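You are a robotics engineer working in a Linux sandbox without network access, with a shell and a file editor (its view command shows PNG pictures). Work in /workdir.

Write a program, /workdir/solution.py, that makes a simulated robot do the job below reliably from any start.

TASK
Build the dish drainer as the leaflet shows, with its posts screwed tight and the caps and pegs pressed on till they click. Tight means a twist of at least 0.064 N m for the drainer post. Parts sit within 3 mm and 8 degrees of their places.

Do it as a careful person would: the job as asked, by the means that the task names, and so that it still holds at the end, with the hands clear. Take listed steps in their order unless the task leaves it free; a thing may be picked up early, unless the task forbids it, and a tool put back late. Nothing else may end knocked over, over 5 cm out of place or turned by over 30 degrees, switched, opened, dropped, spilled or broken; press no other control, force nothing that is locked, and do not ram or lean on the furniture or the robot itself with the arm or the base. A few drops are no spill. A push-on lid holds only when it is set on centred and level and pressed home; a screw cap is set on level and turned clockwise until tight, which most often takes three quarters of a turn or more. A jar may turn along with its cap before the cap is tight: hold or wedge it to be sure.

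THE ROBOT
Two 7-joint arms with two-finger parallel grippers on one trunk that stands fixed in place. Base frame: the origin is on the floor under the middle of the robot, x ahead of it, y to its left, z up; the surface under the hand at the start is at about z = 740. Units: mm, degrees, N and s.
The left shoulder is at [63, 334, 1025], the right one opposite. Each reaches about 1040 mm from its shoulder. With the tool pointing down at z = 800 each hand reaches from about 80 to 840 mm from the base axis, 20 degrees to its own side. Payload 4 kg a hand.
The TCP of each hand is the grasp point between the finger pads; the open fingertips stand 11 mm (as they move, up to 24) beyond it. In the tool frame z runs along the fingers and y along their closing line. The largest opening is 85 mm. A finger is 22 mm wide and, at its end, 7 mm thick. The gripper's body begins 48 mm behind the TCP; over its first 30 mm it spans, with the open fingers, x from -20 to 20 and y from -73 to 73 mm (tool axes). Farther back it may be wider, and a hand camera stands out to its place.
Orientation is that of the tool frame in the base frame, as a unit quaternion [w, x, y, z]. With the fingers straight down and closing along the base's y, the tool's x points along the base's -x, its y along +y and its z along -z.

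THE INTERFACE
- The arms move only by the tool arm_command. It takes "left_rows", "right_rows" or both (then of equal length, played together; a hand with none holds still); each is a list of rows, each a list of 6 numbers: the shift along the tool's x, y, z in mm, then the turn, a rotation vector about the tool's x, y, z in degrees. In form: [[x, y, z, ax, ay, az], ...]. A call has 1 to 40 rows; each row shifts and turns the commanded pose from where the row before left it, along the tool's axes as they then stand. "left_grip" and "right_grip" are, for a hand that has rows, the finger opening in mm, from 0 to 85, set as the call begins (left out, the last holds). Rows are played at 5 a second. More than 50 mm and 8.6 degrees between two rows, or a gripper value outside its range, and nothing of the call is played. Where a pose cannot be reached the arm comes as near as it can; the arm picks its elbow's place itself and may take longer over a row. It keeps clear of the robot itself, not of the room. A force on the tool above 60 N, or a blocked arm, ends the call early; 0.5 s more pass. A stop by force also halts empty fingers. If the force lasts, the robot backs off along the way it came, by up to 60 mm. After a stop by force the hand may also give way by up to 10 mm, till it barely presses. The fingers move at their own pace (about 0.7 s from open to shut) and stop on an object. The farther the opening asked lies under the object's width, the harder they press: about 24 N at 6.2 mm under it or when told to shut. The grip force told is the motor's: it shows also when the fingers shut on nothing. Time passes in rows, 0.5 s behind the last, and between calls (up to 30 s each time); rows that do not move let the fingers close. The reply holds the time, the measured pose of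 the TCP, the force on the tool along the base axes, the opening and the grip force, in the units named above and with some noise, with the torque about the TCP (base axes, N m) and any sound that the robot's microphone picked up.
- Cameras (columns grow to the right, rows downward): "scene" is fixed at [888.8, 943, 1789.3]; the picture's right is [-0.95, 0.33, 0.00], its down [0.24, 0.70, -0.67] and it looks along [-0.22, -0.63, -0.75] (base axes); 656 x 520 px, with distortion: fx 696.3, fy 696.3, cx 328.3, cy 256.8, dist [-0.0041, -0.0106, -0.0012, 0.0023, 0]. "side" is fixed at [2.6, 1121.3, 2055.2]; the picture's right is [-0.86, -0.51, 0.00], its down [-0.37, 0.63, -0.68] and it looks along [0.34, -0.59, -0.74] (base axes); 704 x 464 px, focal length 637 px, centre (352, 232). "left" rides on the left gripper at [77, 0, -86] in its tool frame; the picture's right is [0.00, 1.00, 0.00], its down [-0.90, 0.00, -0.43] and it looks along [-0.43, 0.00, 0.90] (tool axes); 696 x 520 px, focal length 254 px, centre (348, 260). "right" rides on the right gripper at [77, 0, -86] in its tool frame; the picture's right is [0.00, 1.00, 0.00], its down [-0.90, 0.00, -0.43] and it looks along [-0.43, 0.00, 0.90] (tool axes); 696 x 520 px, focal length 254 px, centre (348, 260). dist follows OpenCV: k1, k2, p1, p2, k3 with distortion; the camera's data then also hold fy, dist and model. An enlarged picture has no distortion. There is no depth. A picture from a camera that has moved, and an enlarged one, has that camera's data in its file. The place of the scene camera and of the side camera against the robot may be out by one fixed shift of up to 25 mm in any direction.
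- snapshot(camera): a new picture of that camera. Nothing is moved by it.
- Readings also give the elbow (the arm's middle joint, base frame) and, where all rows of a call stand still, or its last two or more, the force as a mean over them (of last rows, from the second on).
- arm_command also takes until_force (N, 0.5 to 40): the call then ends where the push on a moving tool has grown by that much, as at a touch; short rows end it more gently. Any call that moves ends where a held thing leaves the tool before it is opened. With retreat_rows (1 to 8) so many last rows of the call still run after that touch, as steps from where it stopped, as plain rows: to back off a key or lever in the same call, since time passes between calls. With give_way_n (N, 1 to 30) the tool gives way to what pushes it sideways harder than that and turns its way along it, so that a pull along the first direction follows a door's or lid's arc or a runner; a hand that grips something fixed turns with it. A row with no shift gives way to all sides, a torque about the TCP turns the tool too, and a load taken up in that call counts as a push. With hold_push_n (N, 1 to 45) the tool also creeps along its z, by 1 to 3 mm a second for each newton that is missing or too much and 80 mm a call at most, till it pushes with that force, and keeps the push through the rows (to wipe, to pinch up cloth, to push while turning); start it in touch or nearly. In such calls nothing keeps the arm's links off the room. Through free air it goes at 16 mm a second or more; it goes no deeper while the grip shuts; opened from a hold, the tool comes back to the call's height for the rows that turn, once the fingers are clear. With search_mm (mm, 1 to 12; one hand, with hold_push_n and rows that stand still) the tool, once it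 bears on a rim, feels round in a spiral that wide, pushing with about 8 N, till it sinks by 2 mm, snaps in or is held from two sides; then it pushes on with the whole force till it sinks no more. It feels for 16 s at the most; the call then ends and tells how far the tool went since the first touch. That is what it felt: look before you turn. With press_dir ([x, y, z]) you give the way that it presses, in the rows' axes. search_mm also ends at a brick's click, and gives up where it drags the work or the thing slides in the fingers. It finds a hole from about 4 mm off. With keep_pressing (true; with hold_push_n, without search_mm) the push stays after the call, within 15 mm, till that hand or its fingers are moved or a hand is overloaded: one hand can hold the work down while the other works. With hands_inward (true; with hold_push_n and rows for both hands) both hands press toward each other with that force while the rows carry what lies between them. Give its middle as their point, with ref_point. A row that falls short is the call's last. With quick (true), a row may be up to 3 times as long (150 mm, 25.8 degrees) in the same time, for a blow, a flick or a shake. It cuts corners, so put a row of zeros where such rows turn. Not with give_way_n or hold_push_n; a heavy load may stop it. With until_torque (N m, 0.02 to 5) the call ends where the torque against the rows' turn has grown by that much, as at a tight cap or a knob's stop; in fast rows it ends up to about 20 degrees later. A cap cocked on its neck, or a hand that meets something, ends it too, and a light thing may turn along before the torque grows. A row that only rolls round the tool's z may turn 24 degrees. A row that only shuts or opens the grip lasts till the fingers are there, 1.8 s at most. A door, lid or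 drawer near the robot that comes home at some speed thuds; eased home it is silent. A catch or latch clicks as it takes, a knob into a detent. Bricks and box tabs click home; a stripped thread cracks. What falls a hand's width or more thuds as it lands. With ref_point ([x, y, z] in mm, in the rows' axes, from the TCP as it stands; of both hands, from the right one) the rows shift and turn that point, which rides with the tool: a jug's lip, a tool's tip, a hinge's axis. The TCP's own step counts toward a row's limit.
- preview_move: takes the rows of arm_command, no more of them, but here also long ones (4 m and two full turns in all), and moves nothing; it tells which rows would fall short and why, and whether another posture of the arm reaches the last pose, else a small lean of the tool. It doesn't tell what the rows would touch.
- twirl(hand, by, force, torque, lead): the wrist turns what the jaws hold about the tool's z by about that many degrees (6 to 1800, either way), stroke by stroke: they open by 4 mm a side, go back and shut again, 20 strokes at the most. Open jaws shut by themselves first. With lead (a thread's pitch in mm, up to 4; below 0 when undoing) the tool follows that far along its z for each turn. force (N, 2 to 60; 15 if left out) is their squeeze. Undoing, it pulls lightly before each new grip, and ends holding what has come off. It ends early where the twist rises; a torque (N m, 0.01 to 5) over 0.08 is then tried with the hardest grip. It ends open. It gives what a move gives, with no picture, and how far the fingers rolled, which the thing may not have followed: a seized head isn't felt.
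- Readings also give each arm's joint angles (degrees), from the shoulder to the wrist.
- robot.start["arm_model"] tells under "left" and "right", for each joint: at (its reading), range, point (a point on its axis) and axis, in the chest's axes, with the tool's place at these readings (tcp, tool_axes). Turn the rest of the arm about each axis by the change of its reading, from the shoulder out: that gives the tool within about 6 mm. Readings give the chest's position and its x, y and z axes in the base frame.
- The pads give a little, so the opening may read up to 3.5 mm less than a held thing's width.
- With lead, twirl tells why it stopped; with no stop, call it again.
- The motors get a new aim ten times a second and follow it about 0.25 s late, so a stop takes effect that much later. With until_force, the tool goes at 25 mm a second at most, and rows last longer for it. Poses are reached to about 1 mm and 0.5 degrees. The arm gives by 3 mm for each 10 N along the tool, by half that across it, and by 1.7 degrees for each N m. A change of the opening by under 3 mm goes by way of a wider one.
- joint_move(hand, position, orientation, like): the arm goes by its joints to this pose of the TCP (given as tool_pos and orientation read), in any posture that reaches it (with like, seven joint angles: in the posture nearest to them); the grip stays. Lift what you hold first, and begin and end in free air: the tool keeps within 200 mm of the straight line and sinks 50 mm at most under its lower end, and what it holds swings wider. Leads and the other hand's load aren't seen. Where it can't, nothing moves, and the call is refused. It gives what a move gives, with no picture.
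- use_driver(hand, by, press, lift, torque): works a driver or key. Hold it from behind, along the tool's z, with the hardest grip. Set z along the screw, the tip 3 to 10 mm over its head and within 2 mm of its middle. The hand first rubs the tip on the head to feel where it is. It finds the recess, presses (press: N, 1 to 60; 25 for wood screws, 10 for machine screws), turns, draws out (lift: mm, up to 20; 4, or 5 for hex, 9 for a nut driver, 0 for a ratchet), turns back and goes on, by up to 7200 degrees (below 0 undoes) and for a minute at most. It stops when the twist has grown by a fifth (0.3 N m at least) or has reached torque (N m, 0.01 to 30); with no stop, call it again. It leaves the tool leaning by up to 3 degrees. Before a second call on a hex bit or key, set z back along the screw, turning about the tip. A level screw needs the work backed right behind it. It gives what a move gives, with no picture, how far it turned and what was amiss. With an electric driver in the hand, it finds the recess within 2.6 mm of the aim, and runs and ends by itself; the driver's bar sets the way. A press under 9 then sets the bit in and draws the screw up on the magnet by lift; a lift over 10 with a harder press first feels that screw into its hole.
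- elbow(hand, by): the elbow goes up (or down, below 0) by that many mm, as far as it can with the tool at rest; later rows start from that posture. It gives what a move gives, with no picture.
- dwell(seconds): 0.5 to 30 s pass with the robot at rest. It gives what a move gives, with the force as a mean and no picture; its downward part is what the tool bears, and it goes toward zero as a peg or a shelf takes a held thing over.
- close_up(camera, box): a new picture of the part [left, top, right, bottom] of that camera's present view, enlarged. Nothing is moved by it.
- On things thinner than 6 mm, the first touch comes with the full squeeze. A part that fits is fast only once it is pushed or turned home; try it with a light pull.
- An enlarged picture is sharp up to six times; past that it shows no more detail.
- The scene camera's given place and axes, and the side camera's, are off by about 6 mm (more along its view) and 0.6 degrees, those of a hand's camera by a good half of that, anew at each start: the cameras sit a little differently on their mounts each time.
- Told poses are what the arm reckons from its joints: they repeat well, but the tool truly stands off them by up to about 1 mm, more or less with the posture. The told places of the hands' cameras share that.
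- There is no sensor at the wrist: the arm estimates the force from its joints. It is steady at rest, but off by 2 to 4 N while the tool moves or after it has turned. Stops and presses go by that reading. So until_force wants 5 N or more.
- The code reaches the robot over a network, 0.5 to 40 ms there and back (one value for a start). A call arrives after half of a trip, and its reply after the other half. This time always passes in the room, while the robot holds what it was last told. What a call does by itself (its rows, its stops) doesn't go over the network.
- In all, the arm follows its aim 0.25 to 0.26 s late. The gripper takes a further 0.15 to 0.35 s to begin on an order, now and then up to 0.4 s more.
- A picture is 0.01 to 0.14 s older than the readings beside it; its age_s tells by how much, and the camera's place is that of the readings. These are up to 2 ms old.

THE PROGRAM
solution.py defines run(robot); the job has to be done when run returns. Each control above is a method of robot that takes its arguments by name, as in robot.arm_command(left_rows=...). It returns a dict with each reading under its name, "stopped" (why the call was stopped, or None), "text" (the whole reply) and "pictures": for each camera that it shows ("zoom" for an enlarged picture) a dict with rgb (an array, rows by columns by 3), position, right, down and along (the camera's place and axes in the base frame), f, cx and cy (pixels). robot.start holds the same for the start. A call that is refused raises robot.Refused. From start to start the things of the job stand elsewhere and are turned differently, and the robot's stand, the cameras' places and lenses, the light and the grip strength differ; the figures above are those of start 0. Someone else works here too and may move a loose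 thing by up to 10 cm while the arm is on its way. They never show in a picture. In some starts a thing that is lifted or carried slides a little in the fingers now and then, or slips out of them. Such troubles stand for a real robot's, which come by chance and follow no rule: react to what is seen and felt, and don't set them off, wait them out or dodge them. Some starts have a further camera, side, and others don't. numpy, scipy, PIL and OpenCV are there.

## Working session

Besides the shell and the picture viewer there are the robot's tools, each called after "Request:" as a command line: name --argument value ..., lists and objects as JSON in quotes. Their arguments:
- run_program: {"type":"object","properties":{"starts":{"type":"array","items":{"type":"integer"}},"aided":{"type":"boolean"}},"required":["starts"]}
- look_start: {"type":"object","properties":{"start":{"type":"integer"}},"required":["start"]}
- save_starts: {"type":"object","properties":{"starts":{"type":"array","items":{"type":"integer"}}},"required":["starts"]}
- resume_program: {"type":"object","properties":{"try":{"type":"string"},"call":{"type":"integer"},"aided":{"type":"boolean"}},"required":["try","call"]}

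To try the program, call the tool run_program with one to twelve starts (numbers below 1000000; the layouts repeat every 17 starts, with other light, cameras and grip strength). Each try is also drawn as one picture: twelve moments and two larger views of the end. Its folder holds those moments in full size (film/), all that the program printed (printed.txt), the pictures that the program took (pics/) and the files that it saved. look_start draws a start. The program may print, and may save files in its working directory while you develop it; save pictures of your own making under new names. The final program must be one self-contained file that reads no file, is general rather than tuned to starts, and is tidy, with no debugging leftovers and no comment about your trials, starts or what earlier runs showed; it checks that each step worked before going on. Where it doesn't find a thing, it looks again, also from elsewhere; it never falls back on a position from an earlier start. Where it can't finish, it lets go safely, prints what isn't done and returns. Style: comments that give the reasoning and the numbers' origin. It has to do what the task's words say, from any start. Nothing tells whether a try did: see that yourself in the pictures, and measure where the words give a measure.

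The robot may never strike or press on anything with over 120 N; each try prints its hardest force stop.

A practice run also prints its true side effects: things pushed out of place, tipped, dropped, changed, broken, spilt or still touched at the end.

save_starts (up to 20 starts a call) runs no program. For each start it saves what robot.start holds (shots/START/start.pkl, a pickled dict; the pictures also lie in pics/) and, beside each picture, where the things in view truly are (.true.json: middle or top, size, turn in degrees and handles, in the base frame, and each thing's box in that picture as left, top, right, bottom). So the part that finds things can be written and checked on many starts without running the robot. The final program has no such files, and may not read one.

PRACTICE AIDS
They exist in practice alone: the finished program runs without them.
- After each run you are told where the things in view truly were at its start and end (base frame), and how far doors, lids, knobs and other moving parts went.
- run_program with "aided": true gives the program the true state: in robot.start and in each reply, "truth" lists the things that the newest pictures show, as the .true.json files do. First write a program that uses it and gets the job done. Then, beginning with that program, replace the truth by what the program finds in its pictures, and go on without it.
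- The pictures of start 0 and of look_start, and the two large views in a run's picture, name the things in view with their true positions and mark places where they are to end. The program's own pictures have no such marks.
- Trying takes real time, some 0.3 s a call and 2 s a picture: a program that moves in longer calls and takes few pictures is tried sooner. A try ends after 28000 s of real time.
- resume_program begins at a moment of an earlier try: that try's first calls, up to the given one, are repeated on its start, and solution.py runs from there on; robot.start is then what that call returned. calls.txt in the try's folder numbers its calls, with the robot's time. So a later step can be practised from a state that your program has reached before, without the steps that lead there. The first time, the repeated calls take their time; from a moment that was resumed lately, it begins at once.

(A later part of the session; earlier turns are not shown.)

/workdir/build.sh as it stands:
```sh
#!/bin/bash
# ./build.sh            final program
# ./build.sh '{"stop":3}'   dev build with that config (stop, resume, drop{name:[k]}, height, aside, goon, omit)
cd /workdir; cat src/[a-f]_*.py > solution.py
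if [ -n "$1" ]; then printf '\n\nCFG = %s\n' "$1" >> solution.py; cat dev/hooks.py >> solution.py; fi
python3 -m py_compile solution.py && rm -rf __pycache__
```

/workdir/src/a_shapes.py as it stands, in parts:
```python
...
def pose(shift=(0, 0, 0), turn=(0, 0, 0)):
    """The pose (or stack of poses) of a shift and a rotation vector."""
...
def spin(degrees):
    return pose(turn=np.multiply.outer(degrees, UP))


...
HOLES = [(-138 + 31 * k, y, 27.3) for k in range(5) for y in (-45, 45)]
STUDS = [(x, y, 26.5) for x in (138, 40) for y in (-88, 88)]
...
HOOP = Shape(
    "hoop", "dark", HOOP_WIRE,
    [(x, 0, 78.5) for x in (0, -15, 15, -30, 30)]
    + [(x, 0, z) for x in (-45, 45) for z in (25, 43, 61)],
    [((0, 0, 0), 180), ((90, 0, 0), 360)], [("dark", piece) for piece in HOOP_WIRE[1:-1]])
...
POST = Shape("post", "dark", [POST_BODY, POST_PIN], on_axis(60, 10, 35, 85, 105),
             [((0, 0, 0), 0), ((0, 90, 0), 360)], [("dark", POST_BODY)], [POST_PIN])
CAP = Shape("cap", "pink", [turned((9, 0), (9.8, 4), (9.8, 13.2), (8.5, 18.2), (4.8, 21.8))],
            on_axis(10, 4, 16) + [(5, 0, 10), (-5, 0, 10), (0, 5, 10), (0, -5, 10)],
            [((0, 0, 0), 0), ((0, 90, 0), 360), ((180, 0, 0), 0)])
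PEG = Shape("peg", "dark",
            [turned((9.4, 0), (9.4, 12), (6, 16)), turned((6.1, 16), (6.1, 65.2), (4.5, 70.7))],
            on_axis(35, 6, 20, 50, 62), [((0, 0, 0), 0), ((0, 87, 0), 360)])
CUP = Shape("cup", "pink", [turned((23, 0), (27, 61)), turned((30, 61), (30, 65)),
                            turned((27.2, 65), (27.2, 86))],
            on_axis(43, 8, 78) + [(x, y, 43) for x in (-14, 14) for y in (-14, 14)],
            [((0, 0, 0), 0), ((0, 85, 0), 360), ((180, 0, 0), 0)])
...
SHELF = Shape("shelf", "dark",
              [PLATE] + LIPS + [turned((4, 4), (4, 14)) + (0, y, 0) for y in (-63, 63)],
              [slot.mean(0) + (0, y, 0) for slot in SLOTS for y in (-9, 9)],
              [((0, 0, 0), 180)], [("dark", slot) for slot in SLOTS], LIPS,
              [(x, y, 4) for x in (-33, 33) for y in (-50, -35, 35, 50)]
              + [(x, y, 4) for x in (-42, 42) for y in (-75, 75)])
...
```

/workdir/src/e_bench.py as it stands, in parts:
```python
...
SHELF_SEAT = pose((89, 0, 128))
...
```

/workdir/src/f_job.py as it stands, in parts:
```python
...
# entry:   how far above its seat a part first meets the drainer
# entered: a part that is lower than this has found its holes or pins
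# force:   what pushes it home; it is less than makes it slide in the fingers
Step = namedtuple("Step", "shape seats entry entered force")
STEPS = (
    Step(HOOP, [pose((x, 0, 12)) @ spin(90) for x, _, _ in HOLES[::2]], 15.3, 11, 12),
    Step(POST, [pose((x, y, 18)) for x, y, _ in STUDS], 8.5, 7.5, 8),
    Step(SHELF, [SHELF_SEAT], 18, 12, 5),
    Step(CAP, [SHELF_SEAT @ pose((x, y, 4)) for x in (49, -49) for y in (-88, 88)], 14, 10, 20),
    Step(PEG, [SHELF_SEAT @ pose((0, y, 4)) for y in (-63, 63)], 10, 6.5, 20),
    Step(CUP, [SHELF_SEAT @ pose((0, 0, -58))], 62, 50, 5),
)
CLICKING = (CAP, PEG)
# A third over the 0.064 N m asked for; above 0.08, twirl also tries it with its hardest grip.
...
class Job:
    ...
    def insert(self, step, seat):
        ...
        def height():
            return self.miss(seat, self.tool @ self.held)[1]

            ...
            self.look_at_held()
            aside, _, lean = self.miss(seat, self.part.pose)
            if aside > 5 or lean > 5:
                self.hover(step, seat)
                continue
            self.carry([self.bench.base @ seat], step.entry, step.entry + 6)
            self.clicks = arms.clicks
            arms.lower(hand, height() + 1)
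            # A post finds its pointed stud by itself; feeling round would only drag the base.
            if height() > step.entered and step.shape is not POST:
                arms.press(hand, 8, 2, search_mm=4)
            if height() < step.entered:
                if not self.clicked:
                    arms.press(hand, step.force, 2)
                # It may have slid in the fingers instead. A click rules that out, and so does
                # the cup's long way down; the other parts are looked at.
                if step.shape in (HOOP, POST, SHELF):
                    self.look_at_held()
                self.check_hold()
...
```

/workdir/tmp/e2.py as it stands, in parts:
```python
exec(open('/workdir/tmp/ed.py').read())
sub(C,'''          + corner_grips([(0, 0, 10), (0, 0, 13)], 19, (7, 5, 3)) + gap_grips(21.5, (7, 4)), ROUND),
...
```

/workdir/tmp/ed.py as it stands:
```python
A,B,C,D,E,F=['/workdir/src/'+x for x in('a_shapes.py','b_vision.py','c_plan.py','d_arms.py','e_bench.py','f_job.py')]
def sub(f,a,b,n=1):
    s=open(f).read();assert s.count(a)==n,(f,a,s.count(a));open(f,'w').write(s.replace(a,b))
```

```bash
cd /workdir && for r in runs/025_* runs/018_*; do echo "== $r"; awk '/==== install cup/{p=1} p' $r/log.txt | grep -E "plan |lower/insert|press/insert|sits|PRINT" | cut -c1-190; done 2>&1 | head -150
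```

```text
== runs/025_start1003
 773 1177.8   > sits install False [366.8 -70.4   0.1] 
 773 1177.8   > plan ('right', np.float64(3.8), True, '[ 404.1 -243.9  827.6] y-137 t[ 7. -7.]', '[-2.   0.4 87.6] [177.6 -16.7  15.5]', 20) 1s
 794 1211.8 r lower/insert 28  [693.6 -16.  898.1] y-112 t[ 9. -4.] F [-1.7, -1.1, -0.3] w 53.6 24.5 j7 43 ey -213 j1 20 
 795 1214.3 r press/insert 10 {'hold_push_n': 5} [693.7 -16.  898. ] y-112 t[ 9. -4.] F [-1.7, -1.6, 4.5] w 53.6 24.8 j7 43 ey -213 j1 20 
 795 1214.3   > sits insert True [1.4 0.1 0.4] 
 801 1218.3   > sits confirm True [ 1.3 -0.5  1.8] 
 805 1226.4 PRINT The dish drainer is built.
 805 1226.4 PRINT end t 1226 real 2256 calls 805
== runs/025_start1015
 737 1059.6   > sits install False [435.7 -70.6   0. ] 
 737 1059.6   > plan ('right', np.float64(2.4), True, '[ 728.7 -416.7  827.5] y150 t[-5. -9.]', '[ 0.5  2.  87.6] [ 105.4 -135.7    9.2]', 20) 0s
 744 1070.6 PRINT Setback: the right hand stopped in row 12 (right hand): the held thing left the tool; the commanded pose is now the measured one.
 768 1099.8   > sits install False [295.5 -70.6   0. ] 
 768 1099.8   > plan ('right', np.float64(1.6), True, '[ 628.4 -315.   826.7] y156 t[-0. -0.]', '[ 0.  -0.  86.8] [ -9.8 179.7   0. ]', 20) 0s
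 787 1127.4 r lower/insert 28  [495.1 -52.8 908.5] y-175 t[-0. -0.] F [-0.7, 1.2, -0.8] w 52.4 29.5 j7 6 ey -52 j1 66 !! stopped in row 26 (right hand): the force on the tool changed by as m
 788 1129.9 r press/insert 10 {'hold_push_n': 5} [495.6 -52.7 897.5] y-175 t[-0. -0.] F [-1.1, 0.6, 5.1] w 52.4 29.6 j7 6 ey -49 j1 66 
 788 1129.9   > sits insert True [0.8 0.  0. ] 
 793 1133.0   > sits confirm True [0.8 0.3 1. ] 
 797 1140.6 PRINT The dish drainer is built.
 797 1140.6 PRINT end t 1141 real 2123 calls 797
== runs/025_start1016
 924 1435.9   > sits install False [345.6 -66.5  10.6] 
 924 1435.9   > plan ('right', np.float64(2.8), True, '[ 465.3 -485.9  830.6] y-123 t[2. 5.]', '[ 1.8 -1.  87.6] [-170.8   45.8   14.9]', 20) 0s
 942 1465.3 r lower/insert 28  [ 465.  -124.1  899.1] y-54 t[-7. -6.] F [1.7, -0.3, -2.4] w 52.8 38.8 j7 71 ey -280 j1 15 
 943 1467.8 r press/insert 10 {'hold_push_n': 5} [ 465.1 -123.7  898.4] y-54 t[-8. -6.] F [1.4, -1.1, 3.5] w 52.8 39.4 j7 71 ey -279 j1 15 
 943 1467.8   > sits insert True [ 0.1 -0.3  0.2] 
 948 1470.9   > sits confirm True [ 1.9 -0.8  1. ] 
 953 1480.7 PRINT The dish drainer is built.
 953 1480.7 PRINT end t 1481 real 2676 calls 953
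== runs/025_start1017
 868 1294.5   > sits install False [448.1 -70.2   0. ] 
 868 1294.5   > plan ('right', np.float64(2.4), True, '[ 348.2 -640.1  826.7] y176 t[-0.  0.]', '[-0.  -0.  86.8] [ 67.1 167.   -0. ]', 20) 0s
 887 1325.1 r lower/insert 28  [ 474.1 -208.3  896.4] y-142 t[-0. -0.] F [-0.5, -0.8, 2.0] w 53.6 39.8 j7 23 ey -277 j1 18 
 888 1327.6 r press/insert 10 {'hold_push_n': 5} [ 474.2 -208.3  896.4] y-142 t[-0. -0.] F [-1.5, -1.1, 4.4] w 53.6 39.3 j7 23 ey -277 j1 18 
 888 1327.6   > sits insert True [ 0.6 -0.5  0.1] 
 893 1330.8   > sits confirm True [ 1.1 -0.   1.1] 
 897 1336.7 PRINT The dish drainer is built.
 897 1336.7 PRINT end t 1337 real 2566 calls 897
== runs/025_start1031
 745 1099.3   > sits install False [343.3 -70.    0. ] 
 745 1099.3   > plan ('right', np.float64(2.2), True, '[ 760.4 -353.6  827.5] y-159 t[ 4. -9.]', '[-1.3 -1.6 87.6] [-158.8  -74.1  -13.9]', 20) 0s
 764 1131.5 r lower/insert 28  [ 520.8 -109.5  898.2] y-148 t[ 5. -8.] F [-0.9, 1.2, -0.5] w 52.8 28.9 j7 2 ey -273 j1 17 
 765 1134.0 r press/insert 10 {'hold_push_n': 5} [ 521.  -109.4  897.8] y-148 t[ 5. -8.] F [-1.4, 1.7, 4.4] w 52.8 29.0 j7 2 ey -273 j1 17 
 765 1134.0   > sits insert True [ 1.2 -0.4  0.2] 
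 770 1137.1   > sits confirm True [1.6 0.1 1.3] 
 774 1144.5 PRINT The dish drainer is built.
 774 1144.5 PRINT end t 1144 real 2156 calls 774
== runs/025_start1037
 814 1274.4   > sits install False [361.2 -70.8   0.1] 
 814 1274.4   > plan ('right', np.float64(3.7), True, '[ 404.3 -243.7  827.5] y-144 t[ 6. -8.]', '[ 2.  -0.1 87.6] [  -3.9 -170.    -0.3]', 20) 1s
 832 1310.1 r lower/insert 28  [689.9 -19.4 910.1] y-119 t[ 9. -4.] F [0.1, -1.3, 1.7] w 52.9 33.8 j7 34 ey -218 j1 19 !! stopped in row 28 (right hand): the force on the tool changed by as 
 833 1312.7 r press/insert 10 {'hold_push_n': 5} [690.  -19.4 910. ] y-119 t[ 9. -4.] F [-0.1, -1.7, 4.7] w 52.9 33.4 j7 34 ey -218 j1 19 
 833 1312.7   > sits insert True [ 1.6 12.1  0.3] 
 838 1316.0   > sits confirm False [9.4 6.7 9.7] 
 846 1324.3   > sits confirm False [11.1  7.5 10.6] 
 846 1324.3 PRINT Setback: the cup is not home in its seat.
 858 1341.3   > sits install False [14.4  7.5 13.8] 
 858 1341.3   > plan ('right', np.float64(4.5), True, '[694.4 -23.1 903.9] y-137 t[18. -1.]', '[ 2.2  3.8 87.9] [  81.  -140.4   14.3]', 20) 0s
 875 1368.7 r lower/insert 28  [688.1 -23.9 910.5] y-116 t[17. -7.] F [-0.2, 1.9, -1.1] w 54.0 33.7 j7 42 ey -256 j1 14 !! stopped in row 28 (right hand): the force on the tool changed by as
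 876 1371.2 r press/insert 10 {'hold_push_n': 5} [688.6 -24.2 910.2] y-116 t[17. -7.] F [-0.5, 2.7, 4.7] w 54.0 33.9 j7 42 ey -255 j1 14 
 876 1371.2   > sits insert True [ 2.1 11.1  0.4] 
 882 1375.2   > sits confirm False [ 4.3 -0.1  2. ] 
 888 1380.6   > sits confirm True [ 2.2 -1.   0. ] 
 892 1390.3 PRINT The dish drainer is built.
 892 1390.3 PRINT end t 1390 real 2458 calls 892
== runs/025_start1042
 753 1110.9   > sits install False [567.2 -70.5   0. ] 
 753 1110.9   > plan ('right', np.float64(2.7), True, '[ 257.2 -577.5  826.7] y158 t[ 0. -0.]', '[ 0.   0.  86.8] [136.8 117.   -0. ]', 20) 0s
 771 1143.5 r lower/insert 28  [423.7 -34.3 897.2] y-132 t[-0.  1.] F [-0.1, -0.8, 3.4] w 53.2 43.5 j7 -2 ey -241 j1 25 
 772 1146.0 r press/insert 10 {'hold_push_n': 5} [423.9 -34.1 897.1] y-132 t[-0.  1.] F [-1.1, -1.3, 6.1] w 53.2 44.0 j7 -3 ey -241 j1 25 
 772 1146.0   > sits insert True [ 0.3 -0.5  0.2] 
 777 1149.0   > sits confirm True [ 1.4 -0.8  1.2] 
 782 1155.5 PRINT The dish drainer is built.
 782 1155.5 PRINT end t 1156 real 2230 calls 782
== runs/025_start52
 781 1156.3   > sits install False [319.4 -70.5   0. ] 
 781 1156.3   > plan ('right', np.float64(1.9), True, '[ 698.5 -484.3  826.7] y-144 t[0. 0.]', '[ 0.   0.  86.8] [174.6  43.6  -0. ]', 20) 0s
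 797 1182.9 r lower/insert 28  [ 516.7 -221.9  898.1] y-137 t[-0.  0.] F [-0.9, -0.8, 4.0] w 54.1 35.8 j7 20 ey -326 j1 2 
 798 1185.4 r press/insert 10 {'hold_push_n': 5} [ 516.8 -221.9  897.6] y-137 t[-0.  0.] F [-1.1, -0.9, 4.8] w 54.1 35.4 j7 20 ey -326 j1 2 
 798 1185.4   > sits insert True [0.8 0.  0.2] 
 803 1188.5   > sits confirm True [ 2.  -0.2  1.2] 
 807 1194.5 PRINT The dish drainer is built.
 807 1194.5 PRINT end t 1194 real 2212 calls 807
== runs/025_start55
 797 1190.5   > sits install False [454.3 -62.4   0. ] 
 797 1190.5   > plan ('right', np.float64(2.3), True, '[ 528.3 -486.9  834.7] y-171 t[ 0. -0.]', '[ 0.  -0.  86.8] [141.5 111.2  -0. ]', 20) 0s
 807 1204.2 PRINT Setback: the right hand stopped in row 7 (right hand): the held thing left the tool; the commanded pose is now the measured one.
 831 1232.9   > sits install False [428.  -62.4   0. ] 
 831 1232.9   > plan ('right', np.float64(2.0), True, '[ 528.8 -460.4  834.8] y-177 t[ 0. -0.]', '[ 0.   0.  86.8] [146.4 104.7  -0. ]', 20) 0s
 834 1236.2 PRINT Setback: the cup is not where it was.
 847 1250.5   > sits install False [401.3 -62.4   0. ] 
 847 1250.5   > plan ('right', np.float64(1.9), True, '[ 484.4 -436.1  834.7] y-167 t[ 0. -0.]', '[ 0.   0.  86.8] [-154.4   92.5    0. ]', 20) 0s
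 864 1278.6 r lower/insert 28  [484.4 -32.7 897.3] y-120 t[ 0. -0.] F [0.1, 0.5, 0.7] w 52.0 28.0 j7 24 ey -200 j1 33 
 865 1281.1 r press/insert 10 {'hold_push_n': 5} [484.3 -32.8 897.3] y-120 t[ 1. -0.] F [1.4, 1.1, 3.3] w 52.0 27.6 j7 24 ey -200 j1 33 
 865 1281.1   > sits insert True [ 1.3 -0.9  0.4] 
 870 1283.7   > sits confirm True [ 2.2 -0.6  2.7] 
 874 1289.5 PRINT The dish drainer is built.
 874 1289.5 PRINT end t 1290 real 2393 calls 874
== runs/025_start58
 741 1107.2   > sits install False [491.1 -70.2   0.1] 
 741 1107.2   > plan ('right', np.float64(2.2), True, '[ 343.6 -386.   826.8] y-171 t[-0. -0.]', '[ 0.   0.  86.8] [121.  133.3  -0. ]', 20) 0s
 761 1139.9 r lower/insert 28  [312.8 104.5 896.4] y-98 t[-0. -0.] F [0.4, -1.1, 2.3] w 53.5 36.4 j7 -8 ey -185 j1 31 
 762 1142.4 r press/insert 10 {'hold_push_n': 5} [312.8 104.5 896.4] y-98 t[-0. -0.] F [0.2, -1.8, 5.6] w 53.5 36.3 j7 -8 ey -184 j1 31 
 762 1142.4   > sits insert True [ 0.7 -0.4  0.3] 
 767 1145.5   > sits confirm True [ 2.2 -0.7  1.6] 
 771 1153.4 PRINT The dish drainer is built.
 771 1153.4 PRINT end t 1153 real 2155 calls 771
== runs/025_start61
== runs/025_start67
== runs/018_start1
== runs/018_start12
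== runs/018_start13
== runs/018_start15
 752 1114.4   > sits install False [413.8 -70.3   0. ] 
 752 1114.4   > plan ('right', np.float64(2.0), True, '[ 400.9 -439.4  826.7] y158 t[-0. -0.]', '[ 0.   0.  86.8] [114.9 138.6  -0. ]', 20) 0s
 767 1137.8 r lower/insert 28  [539.8 -49.7 897.5] y-153 t[-0. -0.] F [-1.8, -0.6, 4.9] w 53.6 24.9 j7 21 ey -84 j1 54 
 768 1140.3 r press/insert 10 {'hold_push_n': 5} [539.8 -49.7 897.5] y-153 t[-0. -0.] F [-1.9, -0.4, 4.9] w 53.6 24.4 j7 21 ey -84 j1 54 
 768 1140.3   > sits insert True [ 0.3 -0.4  0.1] 
 773 1143.0   > sits confirm True [ 2.2 -0.3  1.4] 
 777 1151.7 PRINT The dish drainer is built.
 777 1151.7 PRINT end t 1152 real 2014 calls 777
== runs/018_start34
1384 2137.9   > sits install False [359.2 -70.2   0.1] 
1384 2137.9   > plan ('right', np.float64(3.6), True, '[ 403.9 -243.8  827.6] y-132 t[ 7. -7.]', '[ 1.9 -0.8 87.6] [ -34.  -166.7   -3. ]', 20) 0s
1402 2168.5 r lower/insert 28  [688.3 -21.6 908.1] y-110 t[ 9. -3.] F [-1.6, -0.9, 0.7] w 54.0 29.8 j7 53 ey -171 j1 28 !! stopped in row 28 (right hand): the force on the tool changed by as
1403 2171.0 r press/insert 10 {'hold_push_n': 5} [688.3 -21.9 908.1] y-110 t[ 9. -4.] F [-0.6, -0.6, 4.1] w 54.0 29.6 j7 53 ey -171 j1 28 
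1403 2171.0   > sits insert True [0.9 9.5 0.2] 
1408 2173.7   > sits confirm True [ 3.2 -0.2  3.7] 
1412 2181.7 PRINT The dish drainer is built.
1412 2181.7 PRINT end t 2182 real 3373 calls 1412
== runs/018_start37
 723 1095.3   > sits install False [435.  -70.2   0. ] 
 723 1095.3   > plan ('right', np.float64(2.0), True, '[ 541.5 -564.1  826.7] y137 t[0. 0.]', '[ 0.   0.  86.8] [ 51.6 172.4  -0. ]', 20) 0s
 741 1123.3 r lower/insert 28  [ 424.9 -144.4  897.8] y-168 t[0. 0.] F [-1.1, 0.2, 5.6] w 54.0 34.6 j7 11 ey -156 j1 59 
 742 1125.9 r press/insert 10 {'hold_push_n': 5} [ 424.9 -144.5  897.8] y-168 t[0. 0.] F [-0.6, 0.9, 4.4] w 54.0 34.9 j7 11 ey -156 j1 59 
 742 1125.9   > sits insert True [0.2 0.  0.1] 
 747 1128.6   > sits confirm True [1.5 0.3 1.3] 
 751 1136.0 PRINT The dish drainer is built.
 751 1136.0 PRINT end t 1136 real 2075 calls 751
== runs/018_start38
== runs/018_start41
 746 1092.0   > sits install False [488.4 -70.6   0. ] 
 746 1092.0   > plan ('right', np.float64(2.1), True, '[ 345.1 -386.1  826.7] y-178 t[-0.  0.]', '[ 0.   0.  86.8] [ 34.5 176.7  -0. ]', 20) 0s
 764 1122.3 r lower/insert 28  [313.7 103.  896.9] y-111 t[-0.  0.] F [-0.2, 0.8, 1.6] w 54.1 43.4 j7 11 ey -127 j1 61 
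 765 1124.8 r press/insert 10 {'hold_push_n': 5} [313.7 103.1 896.8] y-111 t[0. 0.] F [-1.6, -1.1, 5.5] w 54.1 43.5 j7 11 ey -127 j1 61 
 765 1124.8   > sits insert True [ 0.4 -0.8  0.3] 
 770 1127.8   > sits confirm True [ 1.2 -0.2  1.3] 
 774 1135.4 PRINT The dish drainer is built.
 774 1135.4 PRINT end t 1135 real 1988 calls 774
```

```bash
cd /workdir && cat > tmp/e3.py <<'EOF'
exec(open('/workdir/tmp/ed.py').read())
sub(F,'''# entered: a part that is lower than this has found its holes or pins
# force:   what pushes it home; it is less than makes it slide in the fingers
Step = namedtuple("Step", "shape seats entry entered force")
STEPS = (
    Step(HOOP, [pose((x, 0, 12)) @ spin(90) for x, _, _ in HOLES[::2]], 15.3, 11, 12),
    Step(POST, [pose((x, y, 18)) for x, y, _ in STUDS], 8.5, 7.5, 8),
    Step(SHELF, [SHELF_SEAT], 18, 12, 5),
    Step(CAP, [SHELF_SEAT @ pose((x, y, 4)) for x in (49, -49) for y in (-88, 88)], 14, 10, 20),
    Step(PEG, [SHELF_SEAT @ pose((0, y, 4)) for y in (-63, 63)], 10, 6.5, 20),
    Step(CUP, [SHELF_SEAT @ pose((0, 0, -58))], 62, 50, 5),
)
''','''# caught:  a part that stops higher than this bears on a rim, and has to feel its way. The cup
#          can catch until it is nearly home. A post finds its pointed stud by itself.
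# entered: a part that is lower than this has found its holes or pins
# force:   what pushes it home; it is less than makes it slide in the fingers
Step = namedtuple("Step", "shape seats entry caught entered force")
STEPS = (
    Step(HOOP, [pose((x, 0, 12)) @ spin(90) for x, _, _ in HOLES[::2]], 15.3, 11, 11, 12),
    Step(POST, [pose((x, y, 18)) for x, y, _ in STUDS], 8.5, np.inf, 7.5, 8),
    Step(SHELF, [SHELF_SEAT], 18, 12, 12, 5),
    Step(CAP, [SHELF_SEAT @ pose((x, y, 4)) for x in (49, -49) for y in (-88, 88)], 14, 10, 10, 20),
    Step(PEG, [SHELF_SEAT @ pose((0, y, 4)) for y in (-63, 63)], 10, 6.5, 6.5, 20),
    Step(CUP, [SHELF_SEAT @ pose((0, 0, -58))], 62, 7, 50, 5),
)
''')
sub(F,'''            # A post finds its pointed stud by itself; feeling round would only drag the base.
            if height() > step.entered and step.shape is not POST:
''','''            if height() > step.caught:
''')
EOF
python3 tmp/e3.py; awk 'length>100{print FILENAME": "FNR}' src/*.py; grep -n "Step(" dev/*.py | head; ./build.sh '{}'; time python3 dev/mock.py ok /workdir/tmp/wall_017_start2.gz | tail -5; sed -n 120,200p dev/hooks.py
```

```text
The dish drainer is built.
end t 799 real 21 calls 766
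_persist=Job.persist
def persist(s,action):
    def act():
        try: action()
        except (ValueError,cv2.error): print('FAULT',traceback.format_exc()[-700:]);raise
    r=_persist(s,act)
    if not r and CFG.get('goon'): print('GAVE UP, going on');return True
    return r
Job.persist=persist
_init=Job.__init__
def init(s,robot):
    _init(s,Rob(robot));D.job=s
    for k,v in enumerate(CFG.get('variants',())):
        try: os.close(os.open('/workdir/tmp/claim_%s_%d'%(CFG['tag'],k),os.O_CREAT|os.O_EXCL))
        except OSError: continue
        CFG.update(v);break
    log('CFG',{k:v for k,v in CFG.items() if k!='variants'})
    if CFG.get('resume'): restore(s,pickle.load(gzip.open(CFG['resume'])))
Job.__init__=init
_run=run
def run(robot):
    try: _run(robot)
    except Stop: pass
    except Exception: _print(traceback.format_exc()[-900:]);log(traceback.format_exc())
    print('end t %.0f real %.0f calls %d'%(D.t,time.time()-D.t0,D.n))
real	0m21.411s
user	0m20.132s
sys	0m0.823s
```

View /workdir/runs/025_start1037/film.png

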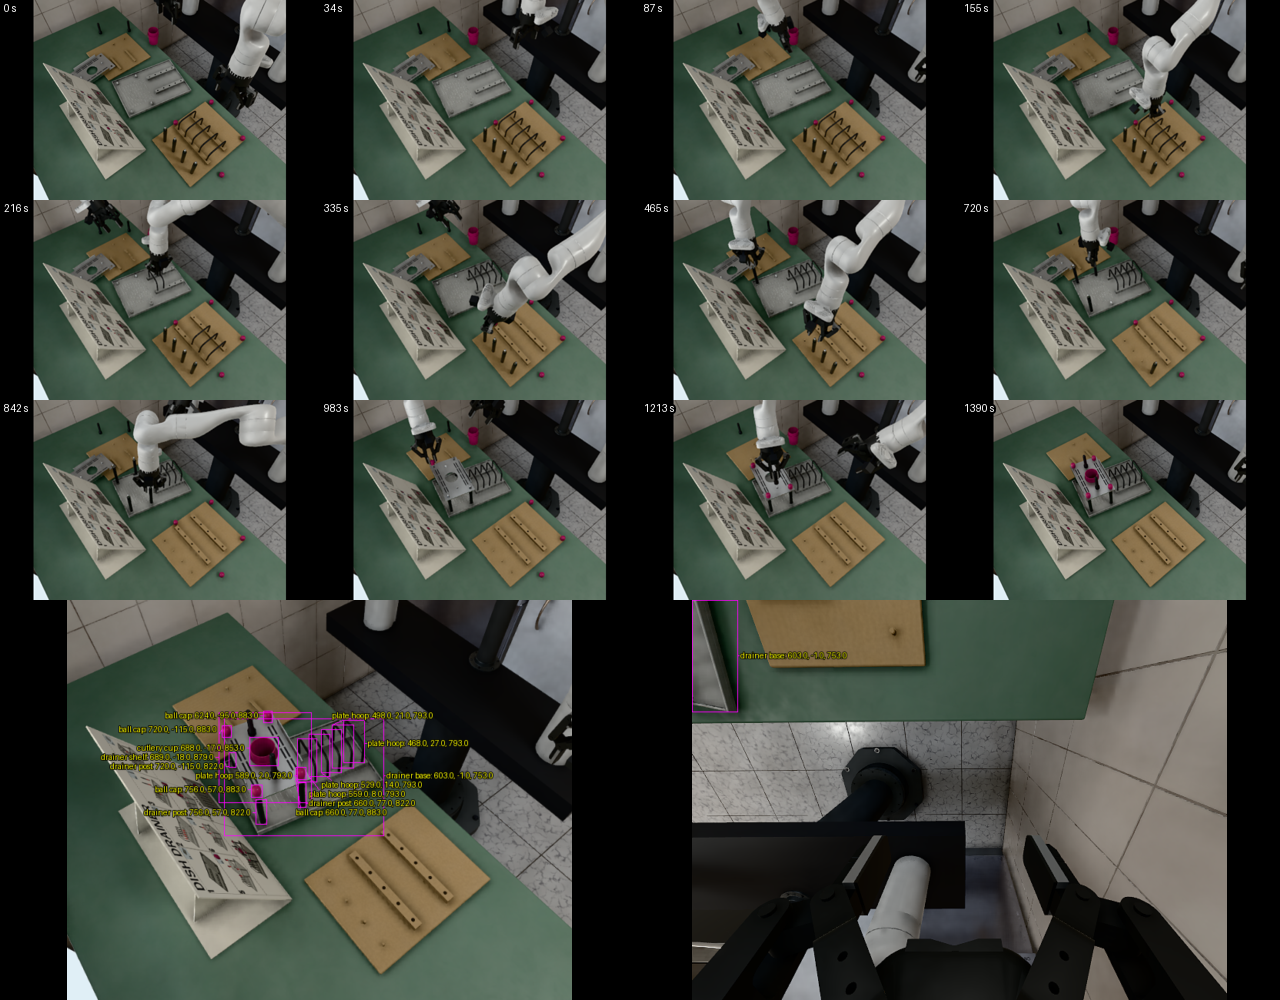

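```bash
cd /workdir && rm -rf tmp/src_026 && cp -r src tmp/src_026 && df -h /workdir | tail -1
```

```text
/dev/vda        252G   20G   62G  24% /
```

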